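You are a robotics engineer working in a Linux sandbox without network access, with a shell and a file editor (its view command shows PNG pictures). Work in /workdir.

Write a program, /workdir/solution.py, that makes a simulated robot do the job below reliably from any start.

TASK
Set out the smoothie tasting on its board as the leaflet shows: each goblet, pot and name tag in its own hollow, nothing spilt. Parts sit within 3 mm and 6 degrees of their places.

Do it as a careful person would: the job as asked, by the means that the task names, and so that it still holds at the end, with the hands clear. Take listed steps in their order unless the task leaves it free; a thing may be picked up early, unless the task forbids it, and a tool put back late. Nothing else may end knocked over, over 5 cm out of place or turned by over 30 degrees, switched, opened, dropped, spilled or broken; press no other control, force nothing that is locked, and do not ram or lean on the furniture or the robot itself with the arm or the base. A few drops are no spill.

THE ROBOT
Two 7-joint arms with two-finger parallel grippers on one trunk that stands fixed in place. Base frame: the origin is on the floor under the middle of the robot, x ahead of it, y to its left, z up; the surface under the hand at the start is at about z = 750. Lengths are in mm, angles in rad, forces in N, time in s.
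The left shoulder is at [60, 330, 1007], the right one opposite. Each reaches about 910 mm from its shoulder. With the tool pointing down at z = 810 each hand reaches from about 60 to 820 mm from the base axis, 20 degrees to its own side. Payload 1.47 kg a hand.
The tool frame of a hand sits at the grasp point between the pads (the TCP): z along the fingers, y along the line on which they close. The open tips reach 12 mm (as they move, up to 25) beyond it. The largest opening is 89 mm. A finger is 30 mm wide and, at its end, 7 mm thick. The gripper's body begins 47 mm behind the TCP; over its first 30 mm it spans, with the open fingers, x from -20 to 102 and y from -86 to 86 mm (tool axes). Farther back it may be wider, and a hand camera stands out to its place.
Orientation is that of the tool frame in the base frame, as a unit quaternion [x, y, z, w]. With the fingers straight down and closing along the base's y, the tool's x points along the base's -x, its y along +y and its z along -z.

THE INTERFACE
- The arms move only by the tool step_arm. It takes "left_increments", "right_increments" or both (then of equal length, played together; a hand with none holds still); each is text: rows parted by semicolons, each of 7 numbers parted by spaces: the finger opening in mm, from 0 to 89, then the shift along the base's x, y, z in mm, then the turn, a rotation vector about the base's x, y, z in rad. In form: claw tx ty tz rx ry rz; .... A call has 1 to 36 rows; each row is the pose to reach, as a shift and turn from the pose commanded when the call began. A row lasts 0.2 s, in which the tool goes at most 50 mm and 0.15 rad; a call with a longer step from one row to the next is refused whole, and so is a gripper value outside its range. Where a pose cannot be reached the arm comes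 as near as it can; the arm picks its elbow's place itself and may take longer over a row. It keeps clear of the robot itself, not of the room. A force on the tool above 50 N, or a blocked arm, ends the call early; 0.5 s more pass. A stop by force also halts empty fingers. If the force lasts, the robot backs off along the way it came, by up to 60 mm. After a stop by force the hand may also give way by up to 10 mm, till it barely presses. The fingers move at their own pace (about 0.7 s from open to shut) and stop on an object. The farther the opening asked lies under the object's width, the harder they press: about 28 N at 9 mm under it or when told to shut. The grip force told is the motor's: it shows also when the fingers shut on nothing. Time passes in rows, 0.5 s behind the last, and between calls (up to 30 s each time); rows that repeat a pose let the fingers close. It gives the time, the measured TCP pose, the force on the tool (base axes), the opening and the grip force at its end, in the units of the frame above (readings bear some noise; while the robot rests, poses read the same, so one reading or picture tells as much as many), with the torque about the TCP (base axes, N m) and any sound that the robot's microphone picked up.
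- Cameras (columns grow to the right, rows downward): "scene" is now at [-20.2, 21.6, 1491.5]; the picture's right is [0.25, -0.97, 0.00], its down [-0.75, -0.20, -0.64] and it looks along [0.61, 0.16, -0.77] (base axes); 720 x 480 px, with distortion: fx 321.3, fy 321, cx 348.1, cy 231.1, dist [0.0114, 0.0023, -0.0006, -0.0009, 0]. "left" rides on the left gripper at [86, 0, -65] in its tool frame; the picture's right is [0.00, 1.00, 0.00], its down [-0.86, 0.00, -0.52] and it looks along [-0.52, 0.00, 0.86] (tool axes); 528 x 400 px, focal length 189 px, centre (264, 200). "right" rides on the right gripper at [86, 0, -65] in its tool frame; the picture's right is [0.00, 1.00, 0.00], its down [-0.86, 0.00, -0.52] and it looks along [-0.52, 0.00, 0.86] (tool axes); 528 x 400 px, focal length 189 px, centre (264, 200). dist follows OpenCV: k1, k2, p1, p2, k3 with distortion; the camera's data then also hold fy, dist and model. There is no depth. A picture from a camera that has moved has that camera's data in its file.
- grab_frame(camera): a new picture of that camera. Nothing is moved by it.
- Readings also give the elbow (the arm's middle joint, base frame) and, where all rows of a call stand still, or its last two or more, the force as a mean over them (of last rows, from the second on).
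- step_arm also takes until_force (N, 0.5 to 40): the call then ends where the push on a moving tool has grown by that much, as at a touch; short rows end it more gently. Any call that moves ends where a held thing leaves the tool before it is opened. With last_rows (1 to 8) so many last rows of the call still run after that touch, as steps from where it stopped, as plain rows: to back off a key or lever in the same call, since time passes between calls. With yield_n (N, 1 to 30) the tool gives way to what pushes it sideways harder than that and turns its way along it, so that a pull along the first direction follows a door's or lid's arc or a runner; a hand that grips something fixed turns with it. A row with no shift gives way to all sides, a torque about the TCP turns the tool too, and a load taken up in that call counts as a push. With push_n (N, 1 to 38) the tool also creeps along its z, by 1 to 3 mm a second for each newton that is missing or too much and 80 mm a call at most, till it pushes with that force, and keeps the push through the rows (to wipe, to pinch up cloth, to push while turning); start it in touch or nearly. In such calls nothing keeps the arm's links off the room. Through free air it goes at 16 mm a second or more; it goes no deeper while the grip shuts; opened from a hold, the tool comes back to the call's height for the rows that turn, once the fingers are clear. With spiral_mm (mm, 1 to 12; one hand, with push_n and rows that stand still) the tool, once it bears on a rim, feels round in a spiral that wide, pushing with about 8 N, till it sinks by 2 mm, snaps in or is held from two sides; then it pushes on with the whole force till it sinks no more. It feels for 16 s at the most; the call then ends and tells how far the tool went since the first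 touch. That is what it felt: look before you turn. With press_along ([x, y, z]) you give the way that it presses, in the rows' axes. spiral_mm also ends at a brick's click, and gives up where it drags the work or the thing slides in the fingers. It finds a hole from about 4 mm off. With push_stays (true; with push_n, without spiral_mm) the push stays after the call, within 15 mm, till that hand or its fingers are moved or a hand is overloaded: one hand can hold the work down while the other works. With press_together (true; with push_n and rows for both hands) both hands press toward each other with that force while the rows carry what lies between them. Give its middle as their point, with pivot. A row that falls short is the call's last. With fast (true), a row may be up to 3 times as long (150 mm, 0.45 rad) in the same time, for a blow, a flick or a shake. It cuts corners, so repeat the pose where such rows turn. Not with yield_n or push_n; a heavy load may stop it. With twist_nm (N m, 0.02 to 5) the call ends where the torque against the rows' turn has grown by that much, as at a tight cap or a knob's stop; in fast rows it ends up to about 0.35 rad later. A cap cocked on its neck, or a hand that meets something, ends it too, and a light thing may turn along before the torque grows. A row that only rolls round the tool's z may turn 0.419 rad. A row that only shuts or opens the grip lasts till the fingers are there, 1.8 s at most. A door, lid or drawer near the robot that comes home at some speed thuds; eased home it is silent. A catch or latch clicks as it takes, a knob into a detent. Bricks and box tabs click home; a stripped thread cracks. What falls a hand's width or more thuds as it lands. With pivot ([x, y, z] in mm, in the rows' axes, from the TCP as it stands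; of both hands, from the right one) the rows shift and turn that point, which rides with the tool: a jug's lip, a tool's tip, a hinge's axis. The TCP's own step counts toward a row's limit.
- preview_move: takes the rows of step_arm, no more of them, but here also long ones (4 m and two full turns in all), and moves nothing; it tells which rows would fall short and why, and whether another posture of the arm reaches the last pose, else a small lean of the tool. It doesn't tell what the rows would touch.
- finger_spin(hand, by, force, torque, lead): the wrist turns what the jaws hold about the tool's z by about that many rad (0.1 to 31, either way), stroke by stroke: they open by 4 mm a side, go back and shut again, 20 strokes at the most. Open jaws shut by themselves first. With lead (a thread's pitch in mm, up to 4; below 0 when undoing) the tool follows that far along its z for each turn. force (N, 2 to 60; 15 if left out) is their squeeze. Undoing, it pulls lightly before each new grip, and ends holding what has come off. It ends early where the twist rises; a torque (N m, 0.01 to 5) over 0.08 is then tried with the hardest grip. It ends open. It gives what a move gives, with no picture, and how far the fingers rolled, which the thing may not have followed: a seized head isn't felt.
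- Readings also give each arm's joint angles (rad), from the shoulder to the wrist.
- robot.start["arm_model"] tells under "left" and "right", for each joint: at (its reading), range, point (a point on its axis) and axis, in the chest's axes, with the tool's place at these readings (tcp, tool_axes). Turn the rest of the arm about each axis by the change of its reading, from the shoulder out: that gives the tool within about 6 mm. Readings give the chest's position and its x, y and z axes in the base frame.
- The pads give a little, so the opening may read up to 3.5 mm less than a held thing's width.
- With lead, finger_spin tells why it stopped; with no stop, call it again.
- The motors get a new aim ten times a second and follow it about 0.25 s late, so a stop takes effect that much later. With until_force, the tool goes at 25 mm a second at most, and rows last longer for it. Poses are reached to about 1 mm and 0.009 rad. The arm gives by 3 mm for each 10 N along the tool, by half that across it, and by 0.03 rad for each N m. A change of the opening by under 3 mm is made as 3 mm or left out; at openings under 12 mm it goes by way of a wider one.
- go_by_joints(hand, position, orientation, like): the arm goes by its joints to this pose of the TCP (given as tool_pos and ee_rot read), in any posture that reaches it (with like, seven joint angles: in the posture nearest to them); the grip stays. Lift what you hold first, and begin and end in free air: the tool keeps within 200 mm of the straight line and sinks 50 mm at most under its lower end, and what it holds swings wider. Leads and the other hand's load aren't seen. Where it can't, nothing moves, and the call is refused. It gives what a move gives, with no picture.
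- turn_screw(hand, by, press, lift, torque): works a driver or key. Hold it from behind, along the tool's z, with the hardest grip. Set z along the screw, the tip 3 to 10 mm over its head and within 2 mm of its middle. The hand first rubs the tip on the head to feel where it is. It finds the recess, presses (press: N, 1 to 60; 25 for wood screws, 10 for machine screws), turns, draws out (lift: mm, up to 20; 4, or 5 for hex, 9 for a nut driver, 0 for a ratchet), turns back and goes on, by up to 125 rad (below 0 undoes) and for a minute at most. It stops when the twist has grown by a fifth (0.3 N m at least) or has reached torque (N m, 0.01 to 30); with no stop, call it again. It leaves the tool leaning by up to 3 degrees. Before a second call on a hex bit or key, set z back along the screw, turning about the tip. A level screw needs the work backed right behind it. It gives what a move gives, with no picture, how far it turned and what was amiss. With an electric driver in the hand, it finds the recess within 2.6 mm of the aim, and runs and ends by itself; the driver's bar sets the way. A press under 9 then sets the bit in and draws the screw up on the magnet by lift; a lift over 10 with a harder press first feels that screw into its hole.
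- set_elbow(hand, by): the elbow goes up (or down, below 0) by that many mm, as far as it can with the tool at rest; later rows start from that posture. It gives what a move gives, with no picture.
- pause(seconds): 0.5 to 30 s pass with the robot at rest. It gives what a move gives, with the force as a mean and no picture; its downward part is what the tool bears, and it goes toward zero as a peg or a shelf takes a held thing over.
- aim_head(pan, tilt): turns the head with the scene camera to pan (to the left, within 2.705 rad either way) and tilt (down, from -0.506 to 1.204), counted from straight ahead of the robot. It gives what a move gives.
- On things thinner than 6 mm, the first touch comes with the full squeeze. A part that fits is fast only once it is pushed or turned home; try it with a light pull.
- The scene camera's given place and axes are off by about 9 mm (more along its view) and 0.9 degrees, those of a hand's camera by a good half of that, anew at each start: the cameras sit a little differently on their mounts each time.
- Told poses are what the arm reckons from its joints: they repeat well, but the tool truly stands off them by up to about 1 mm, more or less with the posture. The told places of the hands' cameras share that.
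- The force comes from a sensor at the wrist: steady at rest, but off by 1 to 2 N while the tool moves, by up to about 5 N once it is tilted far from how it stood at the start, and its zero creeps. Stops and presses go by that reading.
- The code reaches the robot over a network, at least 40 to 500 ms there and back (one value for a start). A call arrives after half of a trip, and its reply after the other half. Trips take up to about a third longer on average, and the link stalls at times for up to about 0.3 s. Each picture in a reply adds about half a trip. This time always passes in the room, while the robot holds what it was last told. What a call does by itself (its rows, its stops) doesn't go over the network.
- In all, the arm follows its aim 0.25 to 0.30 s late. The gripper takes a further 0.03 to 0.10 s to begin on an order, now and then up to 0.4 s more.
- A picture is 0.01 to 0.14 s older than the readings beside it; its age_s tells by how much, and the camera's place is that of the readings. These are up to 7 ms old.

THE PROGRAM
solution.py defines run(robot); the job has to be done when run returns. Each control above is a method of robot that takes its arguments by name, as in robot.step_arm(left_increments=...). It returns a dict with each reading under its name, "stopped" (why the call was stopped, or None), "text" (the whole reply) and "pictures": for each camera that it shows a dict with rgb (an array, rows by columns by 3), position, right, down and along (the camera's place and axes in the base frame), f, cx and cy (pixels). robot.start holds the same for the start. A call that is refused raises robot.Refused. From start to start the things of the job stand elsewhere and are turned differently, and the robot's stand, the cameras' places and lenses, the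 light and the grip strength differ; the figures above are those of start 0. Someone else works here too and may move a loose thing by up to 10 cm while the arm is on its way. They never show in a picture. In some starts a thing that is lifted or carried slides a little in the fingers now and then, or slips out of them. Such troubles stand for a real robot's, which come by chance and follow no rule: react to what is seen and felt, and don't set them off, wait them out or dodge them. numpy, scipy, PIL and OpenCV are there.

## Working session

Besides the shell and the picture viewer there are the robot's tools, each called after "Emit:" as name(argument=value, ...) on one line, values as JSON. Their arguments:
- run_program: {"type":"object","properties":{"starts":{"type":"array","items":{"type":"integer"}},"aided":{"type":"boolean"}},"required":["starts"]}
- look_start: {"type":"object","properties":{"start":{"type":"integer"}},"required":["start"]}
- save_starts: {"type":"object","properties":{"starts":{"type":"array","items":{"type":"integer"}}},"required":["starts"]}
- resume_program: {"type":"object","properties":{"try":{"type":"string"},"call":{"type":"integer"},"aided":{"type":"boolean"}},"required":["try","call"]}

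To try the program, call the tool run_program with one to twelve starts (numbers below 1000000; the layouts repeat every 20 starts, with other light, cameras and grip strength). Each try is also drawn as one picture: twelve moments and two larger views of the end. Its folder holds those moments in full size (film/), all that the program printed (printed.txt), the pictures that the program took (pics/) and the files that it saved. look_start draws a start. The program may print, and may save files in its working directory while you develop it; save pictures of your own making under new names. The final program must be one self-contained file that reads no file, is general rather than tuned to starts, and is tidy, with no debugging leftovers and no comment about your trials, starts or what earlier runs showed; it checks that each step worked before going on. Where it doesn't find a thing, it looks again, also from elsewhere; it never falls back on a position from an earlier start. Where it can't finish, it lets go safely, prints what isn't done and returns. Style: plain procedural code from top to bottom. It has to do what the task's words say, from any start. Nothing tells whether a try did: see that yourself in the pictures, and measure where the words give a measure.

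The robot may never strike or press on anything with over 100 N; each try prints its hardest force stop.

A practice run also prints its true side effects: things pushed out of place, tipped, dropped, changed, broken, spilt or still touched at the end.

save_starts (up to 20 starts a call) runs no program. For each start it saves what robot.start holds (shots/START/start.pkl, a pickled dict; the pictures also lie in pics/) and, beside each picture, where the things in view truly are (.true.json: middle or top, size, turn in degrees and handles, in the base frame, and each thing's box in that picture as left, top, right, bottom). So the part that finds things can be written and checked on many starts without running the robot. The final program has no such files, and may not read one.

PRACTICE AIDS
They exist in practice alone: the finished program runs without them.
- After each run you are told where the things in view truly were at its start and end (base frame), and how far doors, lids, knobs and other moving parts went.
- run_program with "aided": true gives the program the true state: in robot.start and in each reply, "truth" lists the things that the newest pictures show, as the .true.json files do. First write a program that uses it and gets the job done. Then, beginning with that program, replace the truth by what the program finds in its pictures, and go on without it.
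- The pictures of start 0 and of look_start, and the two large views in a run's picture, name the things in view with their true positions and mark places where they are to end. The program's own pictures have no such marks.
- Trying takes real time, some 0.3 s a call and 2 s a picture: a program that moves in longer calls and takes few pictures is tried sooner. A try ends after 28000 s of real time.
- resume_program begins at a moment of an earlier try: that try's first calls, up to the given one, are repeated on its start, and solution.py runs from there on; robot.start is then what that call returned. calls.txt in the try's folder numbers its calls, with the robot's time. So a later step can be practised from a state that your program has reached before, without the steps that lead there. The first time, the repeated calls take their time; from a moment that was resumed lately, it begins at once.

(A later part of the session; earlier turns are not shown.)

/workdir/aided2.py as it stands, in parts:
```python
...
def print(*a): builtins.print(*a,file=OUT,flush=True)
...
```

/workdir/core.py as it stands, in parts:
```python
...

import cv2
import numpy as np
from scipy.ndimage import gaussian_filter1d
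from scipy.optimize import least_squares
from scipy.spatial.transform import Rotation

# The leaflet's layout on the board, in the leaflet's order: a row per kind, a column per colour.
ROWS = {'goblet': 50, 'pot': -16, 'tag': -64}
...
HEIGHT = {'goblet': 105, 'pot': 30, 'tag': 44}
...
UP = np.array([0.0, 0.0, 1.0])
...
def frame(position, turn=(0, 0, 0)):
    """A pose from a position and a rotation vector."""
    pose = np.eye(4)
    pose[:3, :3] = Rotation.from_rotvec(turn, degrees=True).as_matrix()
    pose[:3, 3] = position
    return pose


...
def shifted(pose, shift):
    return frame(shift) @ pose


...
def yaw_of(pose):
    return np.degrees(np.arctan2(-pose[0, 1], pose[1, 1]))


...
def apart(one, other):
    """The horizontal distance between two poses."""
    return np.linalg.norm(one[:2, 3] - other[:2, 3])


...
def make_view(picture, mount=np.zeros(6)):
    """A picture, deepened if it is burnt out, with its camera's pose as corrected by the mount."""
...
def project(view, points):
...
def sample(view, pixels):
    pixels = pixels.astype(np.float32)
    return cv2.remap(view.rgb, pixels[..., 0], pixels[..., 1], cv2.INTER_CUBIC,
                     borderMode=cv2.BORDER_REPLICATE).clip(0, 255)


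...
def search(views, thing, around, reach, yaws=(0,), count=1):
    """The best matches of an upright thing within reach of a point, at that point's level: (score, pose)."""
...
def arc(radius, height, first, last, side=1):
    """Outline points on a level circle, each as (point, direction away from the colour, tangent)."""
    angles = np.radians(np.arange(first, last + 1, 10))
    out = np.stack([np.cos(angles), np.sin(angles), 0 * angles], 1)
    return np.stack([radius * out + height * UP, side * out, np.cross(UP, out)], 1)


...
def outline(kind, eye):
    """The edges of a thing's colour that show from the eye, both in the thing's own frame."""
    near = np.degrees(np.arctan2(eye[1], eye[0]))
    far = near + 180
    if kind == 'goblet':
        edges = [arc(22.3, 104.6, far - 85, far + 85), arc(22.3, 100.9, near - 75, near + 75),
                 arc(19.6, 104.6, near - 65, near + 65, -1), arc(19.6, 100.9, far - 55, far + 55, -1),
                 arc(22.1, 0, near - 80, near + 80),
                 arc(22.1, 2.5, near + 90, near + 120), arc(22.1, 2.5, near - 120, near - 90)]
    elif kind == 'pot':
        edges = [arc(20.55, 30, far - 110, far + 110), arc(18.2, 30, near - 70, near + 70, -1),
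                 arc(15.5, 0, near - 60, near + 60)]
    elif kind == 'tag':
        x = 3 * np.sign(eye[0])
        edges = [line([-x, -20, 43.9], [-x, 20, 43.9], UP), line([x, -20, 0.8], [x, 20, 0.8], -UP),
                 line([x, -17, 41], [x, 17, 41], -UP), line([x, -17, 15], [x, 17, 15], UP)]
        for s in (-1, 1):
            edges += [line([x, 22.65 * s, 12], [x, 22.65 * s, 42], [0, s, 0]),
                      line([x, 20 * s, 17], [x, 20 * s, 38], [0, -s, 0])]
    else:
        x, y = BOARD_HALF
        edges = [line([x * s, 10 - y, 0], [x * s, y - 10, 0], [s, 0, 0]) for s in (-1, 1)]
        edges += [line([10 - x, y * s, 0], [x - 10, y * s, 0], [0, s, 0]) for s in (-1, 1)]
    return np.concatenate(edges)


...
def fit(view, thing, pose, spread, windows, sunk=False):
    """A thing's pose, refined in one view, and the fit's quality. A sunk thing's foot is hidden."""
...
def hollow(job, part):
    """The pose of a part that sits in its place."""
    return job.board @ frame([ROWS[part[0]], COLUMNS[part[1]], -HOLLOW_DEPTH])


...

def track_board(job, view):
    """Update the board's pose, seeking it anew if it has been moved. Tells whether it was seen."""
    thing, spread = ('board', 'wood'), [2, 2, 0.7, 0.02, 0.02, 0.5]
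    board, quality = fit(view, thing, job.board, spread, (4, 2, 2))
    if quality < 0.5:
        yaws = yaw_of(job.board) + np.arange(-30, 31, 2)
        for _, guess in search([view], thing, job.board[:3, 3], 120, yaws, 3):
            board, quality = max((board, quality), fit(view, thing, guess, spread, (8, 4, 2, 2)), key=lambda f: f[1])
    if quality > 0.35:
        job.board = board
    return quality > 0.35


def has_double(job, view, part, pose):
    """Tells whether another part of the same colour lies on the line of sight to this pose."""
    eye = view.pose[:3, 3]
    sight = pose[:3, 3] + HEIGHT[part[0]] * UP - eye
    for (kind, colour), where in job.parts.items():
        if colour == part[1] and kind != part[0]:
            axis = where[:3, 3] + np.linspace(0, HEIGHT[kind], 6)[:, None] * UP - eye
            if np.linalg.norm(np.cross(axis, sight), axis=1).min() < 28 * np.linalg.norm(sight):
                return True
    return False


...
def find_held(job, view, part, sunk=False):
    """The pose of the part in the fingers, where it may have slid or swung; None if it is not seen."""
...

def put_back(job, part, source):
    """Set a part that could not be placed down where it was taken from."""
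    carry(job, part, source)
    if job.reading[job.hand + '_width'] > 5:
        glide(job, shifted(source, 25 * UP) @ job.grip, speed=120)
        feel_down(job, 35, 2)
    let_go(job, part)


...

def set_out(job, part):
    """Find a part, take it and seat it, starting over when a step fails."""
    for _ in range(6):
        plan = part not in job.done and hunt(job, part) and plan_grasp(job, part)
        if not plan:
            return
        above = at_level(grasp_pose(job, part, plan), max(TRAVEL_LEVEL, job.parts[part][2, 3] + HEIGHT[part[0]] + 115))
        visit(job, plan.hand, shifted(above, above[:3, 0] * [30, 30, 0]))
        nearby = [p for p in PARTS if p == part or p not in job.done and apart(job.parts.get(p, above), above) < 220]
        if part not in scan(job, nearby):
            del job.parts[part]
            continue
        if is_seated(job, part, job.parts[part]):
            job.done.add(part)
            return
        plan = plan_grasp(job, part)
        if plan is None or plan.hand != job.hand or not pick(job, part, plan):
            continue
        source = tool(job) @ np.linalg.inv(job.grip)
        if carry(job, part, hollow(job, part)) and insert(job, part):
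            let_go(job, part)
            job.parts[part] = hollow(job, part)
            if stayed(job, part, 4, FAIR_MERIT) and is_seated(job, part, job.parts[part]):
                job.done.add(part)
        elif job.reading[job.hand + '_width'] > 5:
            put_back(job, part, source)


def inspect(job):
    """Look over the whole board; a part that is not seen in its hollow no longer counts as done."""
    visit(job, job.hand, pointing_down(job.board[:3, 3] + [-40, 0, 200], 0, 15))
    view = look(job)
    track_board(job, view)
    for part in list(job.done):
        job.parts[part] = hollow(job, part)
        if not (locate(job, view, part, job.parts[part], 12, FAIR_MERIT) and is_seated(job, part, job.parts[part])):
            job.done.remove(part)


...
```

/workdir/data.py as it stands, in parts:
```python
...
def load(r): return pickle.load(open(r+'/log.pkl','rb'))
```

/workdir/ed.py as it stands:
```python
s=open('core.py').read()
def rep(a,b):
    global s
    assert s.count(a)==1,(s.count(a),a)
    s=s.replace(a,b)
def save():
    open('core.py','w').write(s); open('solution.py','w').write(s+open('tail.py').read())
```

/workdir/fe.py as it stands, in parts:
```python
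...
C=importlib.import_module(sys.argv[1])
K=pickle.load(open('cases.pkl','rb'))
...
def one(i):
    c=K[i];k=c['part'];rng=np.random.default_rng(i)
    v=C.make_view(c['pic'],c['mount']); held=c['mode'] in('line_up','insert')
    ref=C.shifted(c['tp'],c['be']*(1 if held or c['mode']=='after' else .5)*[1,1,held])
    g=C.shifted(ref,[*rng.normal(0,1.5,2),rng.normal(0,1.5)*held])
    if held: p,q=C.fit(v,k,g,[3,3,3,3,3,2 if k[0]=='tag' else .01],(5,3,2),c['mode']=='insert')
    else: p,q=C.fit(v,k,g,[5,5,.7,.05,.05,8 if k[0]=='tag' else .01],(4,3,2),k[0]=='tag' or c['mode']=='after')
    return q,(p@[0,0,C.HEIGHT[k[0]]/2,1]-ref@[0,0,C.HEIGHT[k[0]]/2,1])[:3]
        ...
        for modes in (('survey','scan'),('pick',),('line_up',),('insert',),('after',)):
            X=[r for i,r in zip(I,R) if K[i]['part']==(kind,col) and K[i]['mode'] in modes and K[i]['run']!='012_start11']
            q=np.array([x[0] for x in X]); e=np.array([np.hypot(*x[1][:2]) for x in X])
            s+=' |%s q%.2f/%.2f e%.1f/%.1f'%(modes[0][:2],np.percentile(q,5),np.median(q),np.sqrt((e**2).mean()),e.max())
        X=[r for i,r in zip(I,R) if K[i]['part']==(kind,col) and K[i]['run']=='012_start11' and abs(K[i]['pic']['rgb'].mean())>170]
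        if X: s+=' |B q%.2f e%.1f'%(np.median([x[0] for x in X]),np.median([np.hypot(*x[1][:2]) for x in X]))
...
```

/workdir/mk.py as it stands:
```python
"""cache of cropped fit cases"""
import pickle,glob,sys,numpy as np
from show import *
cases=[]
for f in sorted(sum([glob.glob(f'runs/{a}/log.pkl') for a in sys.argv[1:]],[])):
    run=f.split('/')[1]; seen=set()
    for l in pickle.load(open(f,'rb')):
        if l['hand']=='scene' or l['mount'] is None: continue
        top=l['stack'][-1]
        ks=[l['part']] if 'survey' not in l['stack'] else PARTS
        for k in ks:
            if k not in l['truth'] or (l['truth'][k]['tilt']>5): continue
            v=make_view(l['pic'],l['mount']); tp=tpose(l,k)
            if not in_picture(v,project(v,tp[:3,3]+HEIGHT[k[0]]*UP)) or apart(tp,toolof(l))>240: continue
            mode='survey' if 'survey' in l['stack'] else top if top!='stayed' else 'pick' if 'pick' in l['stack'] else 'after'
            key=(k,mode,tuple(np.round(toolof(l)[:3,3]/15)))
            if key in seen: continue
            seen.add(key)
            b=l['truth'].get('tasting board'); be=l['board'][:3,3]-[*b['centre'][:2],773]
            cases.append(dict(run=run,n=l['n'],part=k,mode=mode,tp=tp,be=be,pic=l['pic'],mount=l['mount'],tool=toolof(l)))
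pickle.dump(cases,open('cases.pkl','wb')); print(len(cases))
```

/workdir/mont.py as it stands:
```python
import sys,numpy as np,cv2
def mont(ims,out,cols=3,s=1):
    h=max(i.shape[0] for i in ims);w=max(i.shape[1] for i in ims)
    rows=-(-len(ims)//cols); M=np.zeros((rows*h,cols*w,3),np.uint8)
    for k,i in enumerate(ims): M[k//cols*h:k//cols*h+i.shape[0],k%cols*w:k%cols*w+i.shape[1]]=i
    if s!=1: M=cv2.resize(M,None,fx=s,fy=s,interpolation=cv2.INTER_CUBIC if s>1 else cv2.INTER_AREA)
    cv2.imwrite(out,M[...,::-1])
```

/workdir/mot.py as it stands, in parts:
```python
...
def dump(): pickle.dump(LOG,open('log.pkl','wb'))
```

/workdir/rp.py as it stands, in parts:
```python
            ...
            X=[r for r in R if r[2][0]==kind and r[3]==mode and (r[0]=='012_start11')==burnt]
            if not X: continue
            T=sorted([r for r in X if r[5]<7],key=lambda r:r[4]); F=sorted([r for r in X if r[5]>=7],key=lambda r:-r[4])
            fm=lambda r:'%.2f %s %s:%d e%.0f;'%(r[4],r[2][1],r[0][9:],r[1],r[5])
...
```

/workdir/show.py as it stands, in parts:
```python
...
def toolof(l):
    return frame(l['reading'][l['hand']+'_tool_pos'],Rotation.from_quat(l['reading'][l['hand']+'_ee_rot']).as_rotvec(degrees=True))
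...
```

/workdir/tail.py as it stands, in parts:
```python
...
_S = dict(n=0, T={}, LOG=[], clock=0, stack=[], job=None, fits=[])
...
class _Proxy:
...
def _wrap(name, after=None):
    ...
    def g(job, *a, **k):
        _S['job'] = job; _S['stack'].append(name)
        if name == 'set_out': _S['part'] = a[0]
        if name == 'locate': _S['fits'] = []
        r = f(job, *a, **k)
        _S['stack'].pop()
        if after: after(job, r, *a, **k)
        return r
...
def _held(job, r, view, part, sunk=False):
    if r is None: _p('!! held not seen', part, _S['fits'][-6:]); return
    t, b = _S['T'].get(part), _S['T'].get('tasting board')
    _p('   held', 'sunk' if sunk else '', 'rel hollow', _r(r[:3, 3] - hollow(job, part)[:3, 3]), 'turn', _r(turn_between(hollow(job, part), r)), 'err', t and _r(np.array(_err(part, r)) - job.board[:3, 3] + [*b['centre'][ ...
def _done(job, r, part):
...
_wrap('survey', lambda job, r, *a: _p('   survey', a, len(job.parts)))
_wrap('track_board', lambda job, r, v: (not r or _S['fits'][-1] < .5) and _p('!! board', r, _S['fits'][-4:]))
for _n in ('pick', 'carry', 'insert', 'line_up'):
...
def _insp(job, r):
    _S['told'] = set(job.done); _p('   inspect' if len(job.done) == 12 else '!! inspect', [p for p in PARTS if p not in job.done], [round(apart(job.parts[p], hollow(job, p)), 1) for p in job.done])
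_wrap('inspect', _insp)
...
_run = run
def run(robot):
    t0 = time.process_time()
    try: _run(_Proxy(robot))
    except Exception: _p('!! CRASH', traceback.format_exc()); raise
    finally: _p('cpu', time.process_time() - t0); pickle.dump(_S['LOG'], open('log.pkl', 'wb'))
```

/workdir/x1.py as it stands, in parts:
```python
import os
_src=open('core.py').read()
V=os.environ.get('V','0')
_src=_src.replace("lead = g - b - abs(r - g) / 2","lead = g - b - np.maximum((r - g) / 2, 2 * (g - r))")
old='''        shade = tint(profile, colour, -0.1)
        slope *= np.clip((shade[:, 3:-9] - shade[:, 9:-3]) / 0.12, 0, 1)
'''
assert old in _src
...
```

```bash
cd /workdir; python3 - <<'E'
s=open('mk.py').read()
s=s.replace("cases.append(dict(","cases.append(dict(wood=W[l['hand']],")
s=s.replace("""    for l in pickle.load(open(f,'rb')):
""","""    L=pickle.load(open(f,'rb')); W={}
    for h in ('right','left'):
        l=[l for l in L if l['hand']==h and l['stack'][-1]=='calibrate'][2]; n=[l for l in L if l['hand']==h and l['mount'] is not None][0]
        v=make_view(l['pic'],n['mount']); g=np.stack(np.meshgrid(np.linspace(-75,75,20),np.linspace(-135,135,30),[0]),-1).reshape(20,30,3)+n['board'][:3,3]
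        W[h]=np.median(sample(v,project(v,g)).reshape(-1,3),0)
    for l in L:
""")
s=s.replace("if key in seen: continue","if key in seen or (k[0]=='goblet' and mode in('scan','after') ): continue")
s=s.replace("pickle.dump(cases","""import cv2
Z={}
for c in cases:
    p=c['pic']
    if id(p) not in Z: q=dict(p); q['rgb']=cv2.imencode('.png',p['rgb'])[1]; Z[id(p)]=(q,p)
    c['pic']=Z[id(p)][0]
pickle.dump(cases""")
open('mk.py','w').write(s)
s=open('fe.py').read()
s=s.replace("v=C.make_view(c['pic'],c['mount']);","""pic=dict(c['pic']); pic['rgb']=C.cv2.imdecode(pic['rgb'],1); v=C.make_view(pic,c['mount'])
    if os.environ.get('WB') and c['wood'].max()<250: v.rgb*=(np.array(eval(os.environ['WB']))*c['wood'][1]/c['wood']).astype(np.float32)
   """).replace("import pickle,","import os,pickle,")
s=s.replace("K[i]['run']!='012_start11'","K[i]['wood'].min()<240").replace("K[i]['run']=='012_start11' and abs(K[i]['pic']['rgb'].mean())>170","K[i]['wood'].min()>=240")
s=s.replace("            q=np.array","            if not X: continue\n            q=np.array")
s=s.replace("q%.2f/%.2f e%.1f/%.1f'%(modes[0][:2],","q%.2f/%.2f/%.2f e%.1f/%.1f'%(modes[0][:2],q.min(),")
s=s.replace("        X=[r for i,r in zip(I,R) if K[i]['part']==(kind,col) and K[i]['wood'].min()>=240","            if modes==('line_up',): s+=' b%s'%np.median([x[1] for x in X],0).round(1)\n        X=[r for i,r in zip(I,R) if K[i]['part']==(kind,col) and K[i]['wood'].min()>=240")
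open('fe.py','w').write(s)
open('x1.py','w').write('''import os
_src=open('core.py').read()
for a,b in eval(os.environ.get('V','[]')):
    assert a in _src,a
    _src=_src.replace(a,b)
exec(_src)
''')
E
python3 mk.py '013*' '012_start10[2369]' 012_start112; ls -la cases.pkl; export OMP_NUM_THREADS=1 OPENBLAS_NUM_THREADS=1
python3 fe.py x1; echo WB; WB='(1.28,1,.65)' python3 fe.py x1 | grep 'blue\|red'; echo floor; V='[("colour, -0.1)","colour, -0.2)")]' python3 fe.py x1 | grep 'blue\|red'
```

```text
1388
-rw-r--r-- 1 agent agent 381172930 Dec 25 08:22 cases.pkl
goblet red    |su q0.78/0.79/0.96 e1.5/2.4 |pi q0.11/0.49/0.89 e1.3/4.3 |li q0.39/0.42/0.68 e0.9/2.2 b[0.1 0.3 0.1] |in q0.10/0.12/0.60 e2.0/3.7
goblet blue   |su q0.84/0.84/0.91 e0.7/1.7 |pi q0.60/0.68/0.86 e0.8/1.5 |li q0.33/0.40/0.68 e1.1/4.1 b[0.1 0.4 0.2] |in q0.22/0.33/0.57 e1.7/4.5
goblet green  |su q0.53/0.63/0.74 e1.0/2.0 |pi q0.55/0.58/0.75 e0.8/1.4 |li q0.32/0.43/0.68 e0.8/2.3 b[-0.  -0.   0.4] |in q0.19/0.23/0.47 e2.4/7.3 |B q0.58 e1.7
goblet yellow |su q0.61/0.77/0.91 e1.4/2.0 |pi q0.53/0.53/0.72 e1.3/2.4 |li q0.15/0.27/0.62 e0.9/2.5 b[-0.   0.1  0.4] |in q0.07/0.23/0.47 e1.4/2.4 |B q0.71 e1.2
pot    red    |su q0.69/0.75/0.82 e1.3/3.2 |pi q0.71/0.84/0.93 e1.2/2.7 |li q0.24/0.68/0.86 e1.1/3.4 b[-0.2 -0.2  0.2] |in q0.28/0.47/0.68 e0.7/1.6 |af q0.75/0.77/0.82 e0.8/2.1 |B q0.76 e0.7
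pot    blue   |su q0.65/0.71/0.87 e1.2/2.3 |pi q0.67/0.70/0.94 e1.2/2.6 |li q0.65/0.72/0.80 e1.0/3.3 b[0.1 0.  0. ] |in q0.60/0.62/0.76 e0.9/1.3 |af q0.85/0.85/0.93 e1.0/1.8 |B q0.83 e1.3
pot    green  |su q0.73/0.73/0.82 e0.8/1.7 |pi q0.82/0.84/0.92 e0.9/1.8 |li q0.10/0.70/0.84 e1.3/4.8 b[-0.4  0.2  0.2] |in q0.50/0.52/0.68 e1.3/1.8 |af q0.68/0.74/0.89 e1.1/1.9 |B q0.84 e0.8
pot    yellow |su q0.78/0.80/0.90 e1.3/3.0 |pi q0.90/0.93/0.98 e1.0/2.2 |li q0.63/0.69/0.86 e1.0/1.8 b[-0.6  0.1  0.7] |in q0.07/0.32/0.61 e1.6/5.4 |af q0.72/0.72/0.85 e0.9/1.7 |B q0.85 e0.6
tag    red    |su q0.50/0.61/0.95 e1.1/3.4 |pi q0.92/0.94/0.97 e0.7/1.6 |li q0.51/0.70/0.98 e0.8/3.0 b[ 0.1 -0.1 -0.3] |in q0.71/0.85/0.99 e0.9/2.3 |af q0.91/0.93/0.95 e0.5/1.0 |B q0.92 e0.5
tag    blue   |su q0.39/0.41/0.68 e1.1/3.9 |pi q0.96/0.97/1.00 e0.6/1.0 |li q0.41/0.54/0.99 e1.1/4.0 b[ 0.1  0.1 -0.3] |in q0.47/0.52/1.00 e0.5/0.9 |af q0.88/0.94/1.00 e0.6/1.0 |B q0.98 e0.9
tag    green  |su q0.53/0.55/0.97 e0.9/1.8 |pi q0.88/0.91/0.96 e0.8/1.4 |li q0.93/0.95/0.99 e0.7/1.2 b[ 0.4 -0.1 -0.4] |in q0.50/0.50/0.99 e0.6/1.0 |af q0.93/0.93/0.99 e0.5/0.8 |B q0.90 e0.7
tag    yellow |su q0.50/0.70/0.85 e0.8/1.4 |pi q0.88/0.95/0.99 e0.7/1.2 |li q0.50/0.76/0.98 e0.7/1.7 b[ 0.3  0.1 -0.1] |in q0.38/0.47/0.96 e0.9/2.7 |af q0.95/0.95/0.99 e0.8/1.8 |B q0.79 e0.9
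WB
goblet red    |su q0.76/0.80/0.95 e1.4/2.4 |pi q0.48/0.53/0.91 e1.0/2.0 |li q0.38/0.42/0.68 e1.1/3.2 b[0.1 0.2 0.2] |in q0.10/0.11/0.60 e2.3/4.1
goblet blue   |su q0.84/0.85/0.91 e0.7/1.6 |pi q0.56/0.65/0.86 e0.8/1.5 |li q0.33/0.37/0.70 e1.2/4.2 b[0.1 0.2 0.4] |in q0.22/0.29/0.63 e2.1/5.2
pot    red    |su q0.69/0.72/0.80 e1.3/3.5 |pi q0.71/0.82/0.93 e1.2/2.7 |li q0.29/0.76/0.84 e1.1/2.3 b[-0.2 -0.2  0.2] |in q0.28/0.47/0.65 e0.8/1.9 |af q0.75/0.77/0.82 e0.8/2.1 |B q0.76 e0.7
pot    blue   |su q0.69/0.72/0.85 e1.2/2.4 |pi q0.67/0.71/0.94 e1.2/2.5 |li q0.76/0.77/0.87 e1.0/3.2 b[0.  0.  0.2] |in q0.68/0.68/0.80 e0.9/1.6 |af q0.70/0.80/0.93 e1.0/1.8 |B q0.83 e1.3
tag    red    |su q0.50/0.62/0.95 e1.1/3.3 |pi q0.93/0.95/0.97 e0.7/1.6 |li q0.50/0.67/0.98 e0.9/3.0 b[ 0.1 -0.1 -0.3] |in q0.74/0.86/0.99 e0.8/2.3 |af q0.91/0.93/0.95 e0.5/1.0 |B q0.92 e0.5
tag    blue   |su q0.47/0.48/0.89 e1.0/2.6 |pi q0.97/0.97/1.00 e0.7/1.1 |li q0.42/0.55/0.99 e1.1/4.0 b[ 0.1  0.1 -0.2] |in q0.47/0.52/1.00 e0.5/0.9 |af q0.96/0.98/1.00 e0.6/1.0 |B q0.98 e0.9
floor
goblet red    |su q0.78/0.79/0.96 e1.5/2.4 |pi q0.40/0.49/0.89 e1.0/1.9 |li q0.36/0.40/0.68 e0.9/1.8 b[0.1 0.2 0.2] |in q0.07/0.11/0.62 e2.0/3.8
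goblet blue   |su q0.86/0.87/0.91 e0.7/1.6 |pi q0.55/0.65/0.84 e0.8/1.5 |li q0.29/0.39/0.67 e1.1/4.1 b[0.1 0.3 0.4] |in q0.23/0.23/0.57 e1.9/5.1
pot    red    |su q0.69/0.75/0.82 e1.3/3.2 |pi q0.71/0.84/0.94 e1.2/2.7 |li q0.24/0.68/0.86 e1.1/3.4 b[-0.2 -0.2  0.2] |in q0.28/0.47/0.68 e0.7/1.6 |af q0.75/0.77/0.82 e0.8/2.1 |B q0.76 e0.7
pot    blue   |su q0.69/0.74/0.86 e1.2/2.6 |pi q0.67/0.68/0.94 e1.2/2.5 |li q0.76/0.80/0.89 e1.0/3.1 b[-0.2  0.1  0.3] |in q0.68/0.69/0.78 e0.9/1.7 |af q0.72/0.79/0.93 e1.0/1.7 |B q0.80 e1.2
tag    red    |su q0.50/0.61/0.95 e1.1/3.4 |pi q0.92/0.94/0.97 e0.7/1.6 |li q0.51/0.70/0.98 e0.8/3.0 b[ 0.1 -0.1 -0.3] |in q0.71/0.85/0.99 e0.9/2.3 |af q0.91/0.93/0.95 e0.5/1.0 |B q0.93 e0.5
tag    blue   |su q0.47/0.48/0.92 e1.0/2.6 |pi q0.95/0.95/0.99 e0.7/1.1 |li q0.40/0.59/0.99 e1.1/4.0 b[ 0.2  0.1 -0.3] |in q0.46/0.50/0.99 e0.5/1.0 |af q0.97/0.97/1.00 e0.6/1.0 |B q0.99 e0.7
```

```bash
cd /workdir; python3 - <<'E'
from ed import *
rep("colour, -0.1)","colour, -0.2)")
rep("arc(20.55, 30,","arc(20.7, 30,")
save()
E
export OMP_NUM_THREADS=1 OPENBLAS_NUM_THREADS=1; python3 fe.py x1 pot;  sed -n '/^9[0-9] \|^1[01][0-9] /p' runs/013_start131/out.txt | cut -c1-190; python3 show.py full 013_start131:105,107 013_start133:109
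```

```text
pot    red    |su q0.65/0.72/0.82 e1.3/3.7 |pi q0.73/0.84/0.94 e1.2/2.5 |li q0.29/0.73/0.83 e1.0/2.5 b[-0.1 -0.2 -0.1] |in q0.28/0.48/0.65 e0.7/1.9 |af q0.78/0.78/0.85 e0.8/2.1 |B q0.73 e0.7
pot    blue   |su q0.73/0.80/0.88 e1.2/2.7 |pi q0.80/0.84/0.96 e1.2/2.4 |li q0.73/0.77/0.87 e1.0/3.1 b[-0.   0.1  0.1] |in q0.62/0.64/0.79 e0.8/1.4 |af q0.85/0.85/0.93 e1.0/1.7 |B q0.81 e1.3
pot    green  |su q0.75/0.76/0.86 e0.8/1.6 |pi q0.84/0.88/0.94 e0.8/1.6 |li q0.10/0.72/0.88 e1.3/5.1 b[-0.5  0.2  0.3] |in q0.57/0.59/0.69 e1.1/1.7 |af q0.85/0.85/0.90 e1.1/1.8 |B q0.82 e0.9
pot    yellow |su q0.78/0.81/0.90 e1.3/3.0 |pi q0.88/0.93/0.98 e1.0/2.2 |li q0.63/0.70/0.86 e0.9/1.8 b[-0.6  0.1  0.6] |in q0.05/0.34/0.60 e1.0/3.0 |af q0.78/0.79/0.86 e0.9/1.6 |B q0.83 e0.6
91 t119    locate ['pick', 'stayed'] ('goblet', 'yellow') True [-0.6, 1.1, 0.5] [1.37]
93 t120    locate ['pick', 'stayed'] ('goblet', 'yellow') True [-0.6, 1.1, 0.5] [1.38]
95 t124    locate ['pick', 'stayed'] ('goblet', 'yellow') True [-0.6, 1.6, 0.0] [1.08]
99 t131    held  rel hollow [0.8, -0.6, 124.2] turn [0.6, 0.1, -0.2] err [0.1, 0.0, 0.6] 0 q 0.53 w 50.8 F [0.0, -0.1, -1.0]
101 t134    held  rel hollow [-0.4, 0.9, 18.4] turn [-0.6, -0.2, 0.1] err [0.3, 1.4, -1.1] 1 q 0.2 w 50.8 F [-0.2, -0.1, -0.9]
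105 t139    held  rel hollow [-1.0, 0.6, 19.6] turn [-0.2, 0.2, 0.3] err [-0.2, 70.0, -0.9] 0 q 0.62 w 50.8 F [-0.1, -0.1, -1.0]
105 t139 !! board True [0.46, 0.51, 0.37, 0.42]
109 t144    held  rel hollow [0.4, -0.4, 19.4] turn [0.1, -0.5, -0.2] err [-0.5, -3.2, -3.1] 1 q 0.16 w 50.8 F [-0.2, -0.1, -1.2]
111 t145    held  rel hollow [-0.1, 0.3, 19.8] turn [0.0, 0.1, -0.1] err [0.3, -1.6, -0.8] 0 q 0.55 w 50.8 F [0.0, 0.0, -1.1]
112 t149    touch True above home -0.5 [0.0, -0.4, 0.5]
113 t149    held sunk rel hollow [-3.1, 1.1, -0.9] turn [0.1, 1.8, -0.1] err [-1.2, 0.1, -1.5] 0 q 0.27 w 50.8 F [0.0, -0.4, 0.5]
116 t152    locate ['stayed'] ('goblet', 'yellow') True [0.3, 1.2, 0.7] [1.23]
116 t152 == ok ('goblet', 'yellow') [0.0, 1.0, 0.0] (0, -90.0)
116 t152    plan ('left', 0, 0, 61.5)
```

View /workdir/pics/b.png

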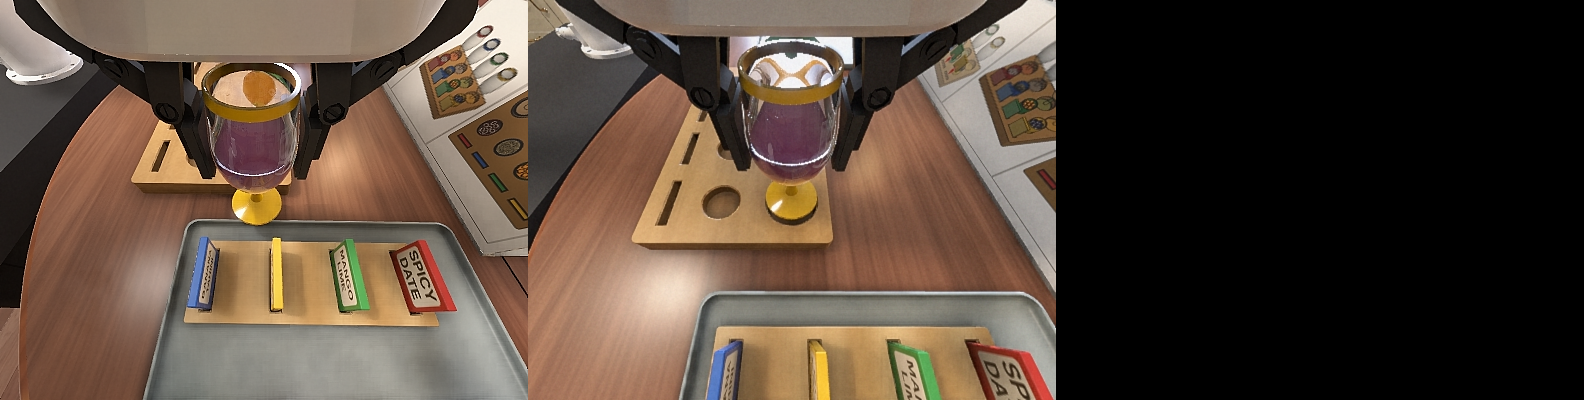

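```bash
cd /workdir; cat > tb.py <<'E'
import pickle,sys,glob,numpy as np
from multiprocessing import Pool
from core import *
from show import toolof
def one(f):
    out=[]; run=f.split('/')[1]; rng=np.random.default_rng(1); seen=set()
    for l in pickle.load(open(f,'rb')):
        top=l['stack'][-1] if l['stack'] else ''
        if top not in('line_up','scan','inspect') or apart(toolof(l),l['board'])>200: continue
        key=(l['part'],top,round(toolof(l)[2,3]/40))
        if key in seen: continue
        seen.add(key)
        b=l['truth']['tasting board']; tb=frame([*b['centre'][:2],773],(b['yaw']+90)*UP)
        if apart(tb,l['board'])>5: continue
        v=make_view(l['pic'],l['mount']); thing,spread=('board','wood'),[2,2,.7,.02,.02,.5]
        def sc(p): return search([v],thing,p[:3,3],2,[yaw_of(p)])[0][0]
        p,q=fit(v,thing,l['board'],spread,(4,2,2)); T=(q,sc(p),apart(p,l['board']))
        a=rng.uniform(0,6.3); g=shifted(l['board'],rng.uniform(20,100)*np.array([np.cos(a),np.sin(a),0]))
        p,q=fit(v,thing,g,spread,(4,2,2)); W=(q,sc(p))
        S=[]
        for s,gg in search([v],thing,g[:3,3],120,np.arange(-30,31,3),3):
            p,q=fit(v,thing,gg,spread,(8,4,2,2)); S.append((q,s,apart(p,tb)))
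        out.append((run,l['n'],l['part'],top,toolof(l)[2,3],T,W,S))
    return out
if __name__=='__main__':
    fs=sorted(sum([glob.glob(f'runs/{a}/log.pkl') for a in sys.argv[1:]],[]))
    with Pool(2) as p: R=sum(p.map(one,fs,1),[])
    pickle.dump(R,open('tb.pkl','wb'))
    P=lambda a,p:np.round(np.percentile(a,p),2) if len(a) else ''
    for top,kind in [('line_up','goblet'),('line_up','pot'),('line_up','tag'),('scan',None),('inspect',None)]:
      for burnt in (0,1):
        X=[r for r in R if r[3]==top and (kind is None or r[2][0]==kind) and (r[0]=='013_start11')==burnt]
        if not X: continue
        F=[s for r in X for s in r[7] if s[2]>6]
        print(top,kind,len(X),'true q',P([r[5][0] for r in X],[0,5,50]),'s',P([r[5][1] for r in X],[0,5,50]),'mv',P([r[5][2] for r in X],[50,100]),'| wrong q',P([r[6][0] for r in X],[50,95,100]),'s',P([r[6][1] for r in X],[50,100]),'| false q',P([s[0] for s in F],[50,95,100]),'s',P([s[1] for s in F],[50,100]),'found',np.mean([any(s[2]<4 for s in r[7]) for r in X]).round(2))
E
export OMP_NUM_THREADS=1 OPENBLAS_NUM_THREADS=1; time python3 tb.py '013*'
```

```text
line_up goblet 75 true q [0.48 0.56 0.75] s [0.13 0.15 0.21] mv [0.46 1.97] | wrong q [0.3  0.71 0.79] s [-0.    0.21] | false q [0.58 0.74 0.79] s [0.2 0.3] found 1.0
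line_up goblet 8 true q [0.58 0.6  0.73] s [0.11 0.13 0.2 ] mv [0.38 0.65] | wrong q [0.26 0.55 0.68] s [0.   0.19] | false q [0.53 0.68 0.7 ] s [0.22 0.25] found 1.0
line_up pot 64 true q [0.59 0.62 0.72] s [0.12 0.14 0.21] mv [0.36 2.28] | wrong q [0.28 0.62 0.65] s [-0.    0.12] | false q [0.51 0.63 0.66] s [0.18 0.27] found 1.0
line_up pot 7 true q [0.59 0.59 0.67] s [0.08 0.1  0.19] mv [0.53 1.33] | wrong q [0.22 0.52 0.6 ] s [0.   0.09] | false q [0.41 0.5  0.51] s [0.19 0.22] found 0.86
line_up tag 72 true q [0.62 0.64 0.72] s [0.12 0.14 0.18] mv [0.24 1.32] | wrong q [0.31 0.47 0.71] s [0.01 0.11] | false q [0.56 0.66 0.72] s [0.16 0.23] found 1.0
line_up tag 8 true q [0.59 0.6  0.67] s [0.21 0.22 0.28] mv [0.43 0.61] | wrong q [0.37 0.45 0.46] s [0.01 0.12] | false q [0.53 0.62 0.64] s [0.27 0.34] found 1.0
scan None 1 true q [0.79 0.79 0.79] s [0.19 0.19 0.19] mv [0.13 0.13] | wrong q [0.21 0.21 0.21] s [0.05 0.05] | false q [0.49 0.49 0.49] s [0.15 0.15] found 1.0
inspect None 9 true q [0.8  0.8  0.82] s [0.06 0.07 0.08] mv [0.48 0.91] | wrong q [0.4  0.46 0.47] s [0.01 0.05] | false q [0.54 0.61 0.63] s [0.1  0.12] found 1.0
inspect None 1 true q [0.79 0.79 0.79] s [0.08 0.08 0.08] mv [1.37 1.37] | wrong q [0.41 0.41 0.41] s [0.17 0.17] | false q [0.54 0.75 0.78] s [0.15 0.16] found 0.0
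real	0m23.115s
user	0m44.602s
sys	0m0.657s
```

```bash
cd /workdir; python3 - <<'E'
from ed import *
import ed
a=ed.s.index("def track_board(job"); b=ed.s.index("def has_double(job")
ed.s=ed.s[:a]+'''def track_board(job, view, anew=False):
    """Refine the board's pose; a view of all of it may also seek it anew. Tells whether it was seen."""
    thing, spread = ('board', 'wood'), [2, 2, 0.7, 0.02, 0.02, 0.5]
    board, quality = fit(view, thing, job.board, spread, (4, 2, 2))
    if anew and quality < 0.6:
        for _, guess in search([view], thing, job.board[:3, 3], 120, yaw_of(job.board) + np.arange(-30, 31, 2), 3):
            other, better = fit(view, thing, guess, spread, (8, 4, 2, 2))
            if better > max(quality, 0.7):
                board, quality = other, better
    if quality > 0.3:
        job.board = board
    return quality > 0.3


'''+ed.s[b:]
a=ed.s.index("def inspect(job"); b=ed.s.index("def run(robot")
insp=ed.s[a:b].replace("track_board(job, view)","track_board(job, view, anew=True)"); ed.s=ed.s[:a]+ed.s[b:]
rep("def set_out(job, part):",insp+"def set_out(job, part):")
rep("""            put_back(job, part, source)
""","""            put_back(job, part, source)
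            inspect(job)
""")
save()
t=open('tail.py').read()
t=t.replace("lambda job, r, v: (not r or _S['fits'][-1] < .5)","lambda job, r, v, **k: (not r or _S['fits'][-1] < .45)").replace("[round(apart(job.parts[p], hollow(job, p)), 1) for p in job.done]","round(float(max([apart(job.parts[p], hollow(job, p)) for p in job.done] + [0])), 1)")
t=t.replace("'q', _S['fits'][-1]","'q', max(_S['fits'])").replace("if name == 'locate': _S['fits'] = []","if name in ('locate', 'find_held'): _S['fits'] = []")
open('tail.py','w').write(t); save()
E
cat > rh.py <<'E'
import os,pickle,sys,glob,numpy as np,importlib
from multiprocessing import Pool
import x1 as C
from types import SimpleNamespace as NS
from show import toolof,tpose
_fit=C.fit; Q=[]
def fit(*a,**k):
    r=_fit(*a,**k); Q.append(r); return r
C.fit=fit
def one(f):
    out=[]; run=f.split('/')[1]
    for l in pickle.load(open(f,'rb')):
        top=l['stack'][-1] if l['stack'] else ''
        if top not in os.environ.get('TOP','line_up').split(',') or l['part'][0] not in sys.argv[1]: continue
        k=l['part']; b=l['truth']['tasting board']; be=l['board'][:3,3]-[*b['centre'][:2],773]
        if abs(be).max()>5: be*=0
        job=NS(hand=l['hand'],reading=l['reading'],grip=l['grip']); Q.clear()
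        p=C.find_held(job,C.make_view(l['pic'],l['mount']),k,top=='insert')
        q=max(x[1] for x in Q)
        e=(p@[0,0,C.HEIGHT[k[0]]/2,1])[:3]-l['truth'][k]['centre']-be if p is not None else np.full(3,99.)
        out.append((q,e,run,l['n'],k,p))
    return out
if __name__=='__main__':
    fs=sorted(sum([glob.glob(f'runs/{a}/log.pkl') for a in sys.argv[2:]],[]))
    with Pool(2) as p: R=sum(p.map(one,fs,1),[])
    pickle.dump(R,open('rh.pkl','wb'))
    for k in C.PARTS:
        X=sorted([r for r in R if r[4]==k],key=lambda r:r[0])
        if not X: continue
        E=np.array([r[1] for r in X if r[5] is not None]); w=max(X,key=lambda r:np.linalg.norm(r[1])%99)
        print(*k,len(X),'q %.2f(%s:%d)'%(X[0][0],X[0][2][9:],X[0][3]),np.percentile([r[0] for r in X],[5,50]).round(2),'bias',E.mean(0).round(1),'sd',E.std(0).round(2),'worst',w[1].round(1),'%s:%d q%.2f'%(w[2][9:],w[3],w[0]))
E
export OMP_NUM_THREADS=1 OPENBLAS_NUM_THREADS=1; time python3 rh.py goblet,pot,tag '013*' '012_start1??'
```

```text
goblet red 52 q 0.62(134:38) [0.64 0.72] bias [-0.   0.   0.2] sd [0.58 0.57 0.59] worst [ 1.8 -1.3  2.2] 135:38 q0.71
goblet blue 51 q 0.59(118:63) [0.64 0.72] bias [0.1 0.2 0.1] sd [0.44 0.62 0.5 ] worst [ 0.4  1.6 -0.6] 119:57 q0.81
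goblet green 58 q 0.61(134:84) [0.63 0.69] bias [-0.  -0.2  0.3] sd [0.36 0.57 0.46] worst [-0.6 -1.   1.3] 106:84 q0.64
goblet yellow 68 q 0.54(130:101) [0.56 0.65] bias [-0.  -0.4  0.4] sd [0.39 0.81 0.87] worst [-0.8 -3.3 -3.1] 131:109 q0.68
pot red 67 q 0.73(118:128) [0.76 0.82] bias [-0.3 -0.1  0.1] sd [0.65 0.6  0.8 ] worst [ 1.  -0.8 -2.5] 104:130 q0.82
pot blue 59 q 0.78(130:151) [0.8  0.86] bias [-0.   0.   0.1] sd [0.66 0.61 0.78] worst [ 1.9 -2.5 -1.5] 106:151 q0.92
pot green 72 q 0.65(131:180) [0.69 0.84] bias [-0.6  0.2  0.8] sd [0.56 0.67 0.77] worst [-0.6  1.4  2.5] 133:188 q0.82
pot yellow 71 q 0.67(122:215) [0.7  0.82] bias [-0.6  0.1  0.5] sd [0.76 0.45 0.91] worst [ 3.   0.8 -5.5] 122:217 q0.67
tag red 51 q 0.93(131:234) [0.96 0.98] bias [ 0.2 -0.1 -0.2] sd [0.44 0.45 0.4 ] worst [ 1.  -0.7 -0.8] 118:224 q0.97
tag blue 52 q 0.96(130:257) [0.97 0.99] bias [ 0.3 -0.  -0.5] sd [0.45 0.43 0.34] worst [ 0.8  0.8 -0.9] 112:239 q0.98
tag green 66 q 0.92(131:276) [0.96 0.99] bias [ 0.4 -0.1 -0.3] sd [0.37 0.42 0.43] worst [-0.3  0.4 -1.9] 130:278 q1.00
tag yellow 56 q 0.79(11:309) [0.82 0.98] bias [ 0.3  0.  -0.1] sd [0.48 0.42 0.43] worst [ 1.7  0.4 -0.5] 11:313 q0.79
real	0m14.303s
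user	0m26.480s
sys	0m1.247s
```

```bash
cd /workdir; export OMP_NUM_THREADS=1 OPENBLAS_NUM_THREADS=1; for V in '[("arc(15.5, 0,","arc(15.9, 0,")]' '[("arc(15.5, 0,","arc(15.1, 0,")]' '[("arc(18.2, 30,","arc(18.5, 30,")]' '[("arc(18.2, 30,","arc(17.9, 30,")]' '[("arc(20.7, 30,","arc(20.9, 30,")]' '[("far - 110, far + 110","far - 130, far + 130")]'; do echo $V; V=$V python3 rh.py pot '013*' '012_start1??'; done; python3 show.py 55 013_start122:207,217 013_start133:180 013_start131:180
```

```text
[("arc(15.5, 0,","arc(15.9, 0,")]
pot red 67 q 0.76(118:128) [0.79 0.84] bias [ 0.3 -0.1 -0.3] sd [0.65 0.59 0.83] worst [ 1.8 -0.8 -3.1] 104:130 q0.90
pot blue 59 q 0.76(130:151) [0.8  0.88] bias [ 0.7 -0.  -0.4] sd [0.66 0.61 0.78] worst [ 3.  -0.3 -2.7] 104:168 q0.92
pot green 72 q 0.67(131:180) [0.7  0.84] bias [0.  0.2 0.3] sd [0.56 0.66 0.79] worst [0.  1.4 2.1] 133:188 q0.82
pot yellow 71 q 0.65(122:205) [0.71 0.84] bias [-0.1  0.1  0.2] sd [0.61 0.44 0.55] worst [ 0.9 -0.2 -1.8] 102:199 q0.80
[("arc(15.5, 0,","arc(15.1, 0,")]
pot red 67 q 0.71(118:128) [0.73 0.8 ] bias [-0.9 -0.1  0.5] sd [0.67 0.62 0.81] worst [-2.4 -0.8  1.8] 131:132 q0.75
pot blue 59 q 0.73(131:155) [0.76 0.84] bias [-0.6  0.1  0.5] sd [0.64 0.6  0.76] worst [ 1.1 -2.5 -1.1] 106:151 q0.92
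pot green 72 q 0.67(112:176) [0.69 0.84] bias [-1.3  0.2  1.2] sd [0.51 0.66 0.76] worst [-1.9  1.2  3.1] 133:192 q0.80
pot yellow 71 q 0.65(122:217) [0.69 0.8 ] bias [-1.1  0.   0.7] sd [0.76 0.45 0.98] worst [ 2.5  0.8 -5.3] 122:217 q0.65
[("arc(18.2, 30,","arc(18.5, 30,")]
pot red 67 q 0.73(118:128) [0.76 0.82] bias [-0.2 -0.1  0.1] sd [0.63 0.59 0.81] worst [ 1.1 -0.7 -2.5] 104:130 q0.84
pot blue 59 q 0.80(122:157) [0.8  0.86] bias [0.1 0.  0.1] sd [0.64 0.6  0.77] worst [ 2.  -2.5 -1.5] 106:151 q0.94
pot green 72 q 0.69(112:176) [0.71 0.84] bias [-0.5  0.2  0.8] sd [0.55 0.66 0.78] worst [-1.3  1.2  2.8] 133:192 q0.84
pot yellow 71 q 0.63(122:217) [0.69 0.82] bias [-0.6  0.1  0.6] sd [0.61 0.45 0.57] worst [-1.7  0.6  2. ] 122:205 q0.65
[("arc(18.2, 30,","arc(17.9, 30,")]
pot red 67 q 0.71(118:128) [0.75 0.82] bias [-0.4 -0.1  0.1] sd [0.64 0.61 0.82] worst [ 0.9 -0.8 -2.5] 104:130 q0.86
pot blue 59 q 0.75(130:151) [0.78 0.84] bias [-0.  0.  0.] sd [0.66 0.61 0.76] worst [ 1.9 -2.5 -1.6] 106:151 q0.90
pot green 72 q 0.61(131:180) [0.67 0.82] bias [-0.6  0.2  0.7] sd [0.54 0.68 0.79] worst [-1.1  1.6  2.3] 122:184 q0.78
pot yellow 71 q 0.67(122:215) [0.7  0.82] bias [-0.8  0.1  0.5] sd [0.72 0.44 0.9 ] worst [ 2.9  0.8 -5.5] 122:217 q0.67
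[("arc(20.7, 30,","arc(20.9, 30,")]
pot red 67 q 0.71(118:132) [0.76 0.8 ] bias [-0.1 -0.1 -0.2] sd [0.65 0.61 0.8 ] worst [ 1.1 -0.8 -2.6] 104:130 q0.82
pot blue 59 q 0.75(11:161) [0.78 0.84] bias [ 0.2  0.  -0.2] sd [0.63 0.61 0.76] worst [ 2.  -2.4 -1.7] 106:151 q0.90
pot green 72 q 0.63(131:180) [0.67 0.82] bias [-0.4  0.2  0.4] sd [0.53 0.67 0.76] worst [-0.9  1.6  2.1] 122:184 q0.80
pot yellow 71 q 0.65(122:215) [0.69 0.8 ] bias [-0.4  0.1  0.1] sd [0.72 0.46 0.87] worst [ 2.5  1.  -4.7] 122:217 q0.65
[("far - 110, far + 110","far - 130, far + 130")]
pot red 67 q 0.73(118:128) [0.77 0.84] bias [-0.3 -0.1  0.1] sd [0.64 0.6  0.79] worst [ 0.9 -0.8 -2.4] 104:130 q0.85
pot blue 59 q 0.80(122:157) [0.8  0.87] bias [-0.1  0.   0.1] sd [0.65 0.61 0.77] worst [ 1.8 -2.5 -1.5] 106:151 q0.91
pot green 72 q 0.69(112:176) [0.71 0.85] bias [-0.6  0.2  0.8] sd [0.56 0.66 0.82] worst [-1.1  1.6  2.4] 122:184 q0.80
pot yellow 71 q 0.62(122:217) [0.69 0.84] bias [-0.7  0.1  0.5] sd [0.68 0.46 0.77] worst [ 2.2  1.  -4.1] 122:217 q0.62
```

View /workdir/pics/b.png

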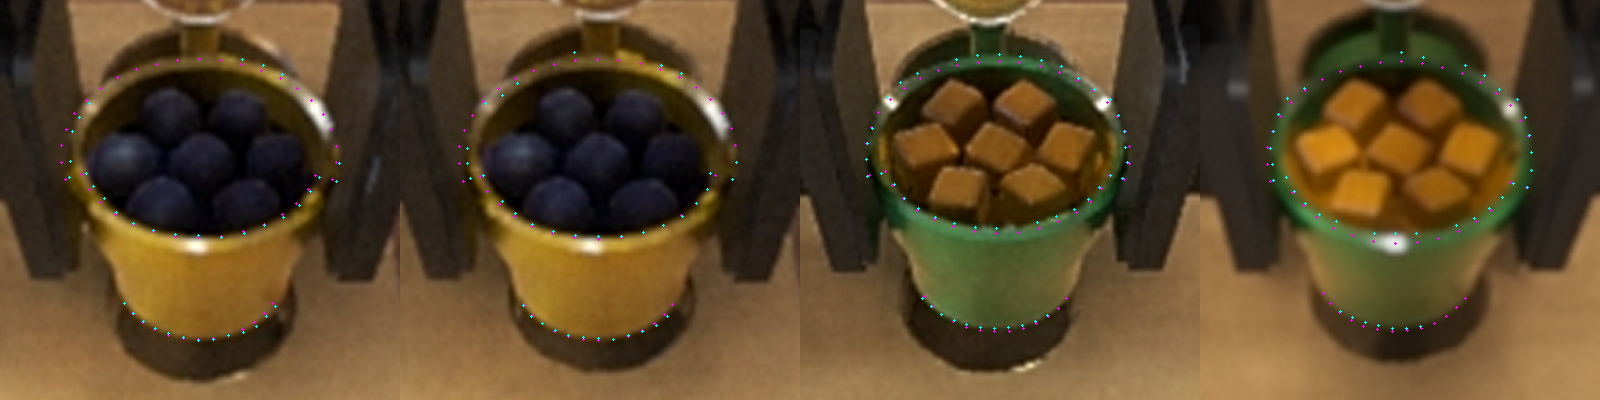

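```bash
cd /workdir; python3 - <<'E'
from ed import *
rep("arc(20.7, 30, far - 110, far + 110), arc(18.2, 30,","arc(20.8, 30, far - 120, far + 120), arc(18.4, 30,")
rep("arc(15.5, 0,","arc(15.7, 0,")
save()
E
export OMP_NUM_THREADS=1 OPENBLAS_NUM_THREADS=1; python3 rh.py pot '013*' '012_start1??'; df -h . | tail -1; du -sh runs
```

```text
pot red 67 q 0.74(118:128) [0.76 0.83] bias [ 0.1 -0.1 -0.2] sd [0.65 0.6  0.8 ] worst [ 1.5 -0.8 -2.8] 104:130 q0.85
pot blue 59 q 0.79(130:151) [0.81 0.87] bias [ 0.4 -0.  -0.3] sd [0.66 0.61 0.76] worst [ 2.3 -2.5 -1.8] 106:151 q0.92
pot green 72 q 0.68(131:180) [0.71 0.85] bias [-0.2  0.2  0.4] sd [0.55 0.66 0.77] worst [-0.7  1.6  2. ] 122:184 q0.83
pot yellow 71 q 0.64(122:205) [0.7  0.83] bias [-0.2  0.1  0.2] sd [0.73 0.46 0.91] worst [ 3.3  0.8 -5.8] 122:217 q0.66
/dev/vda        252G  5.8G   76G   8% /
3.7G	runs
```

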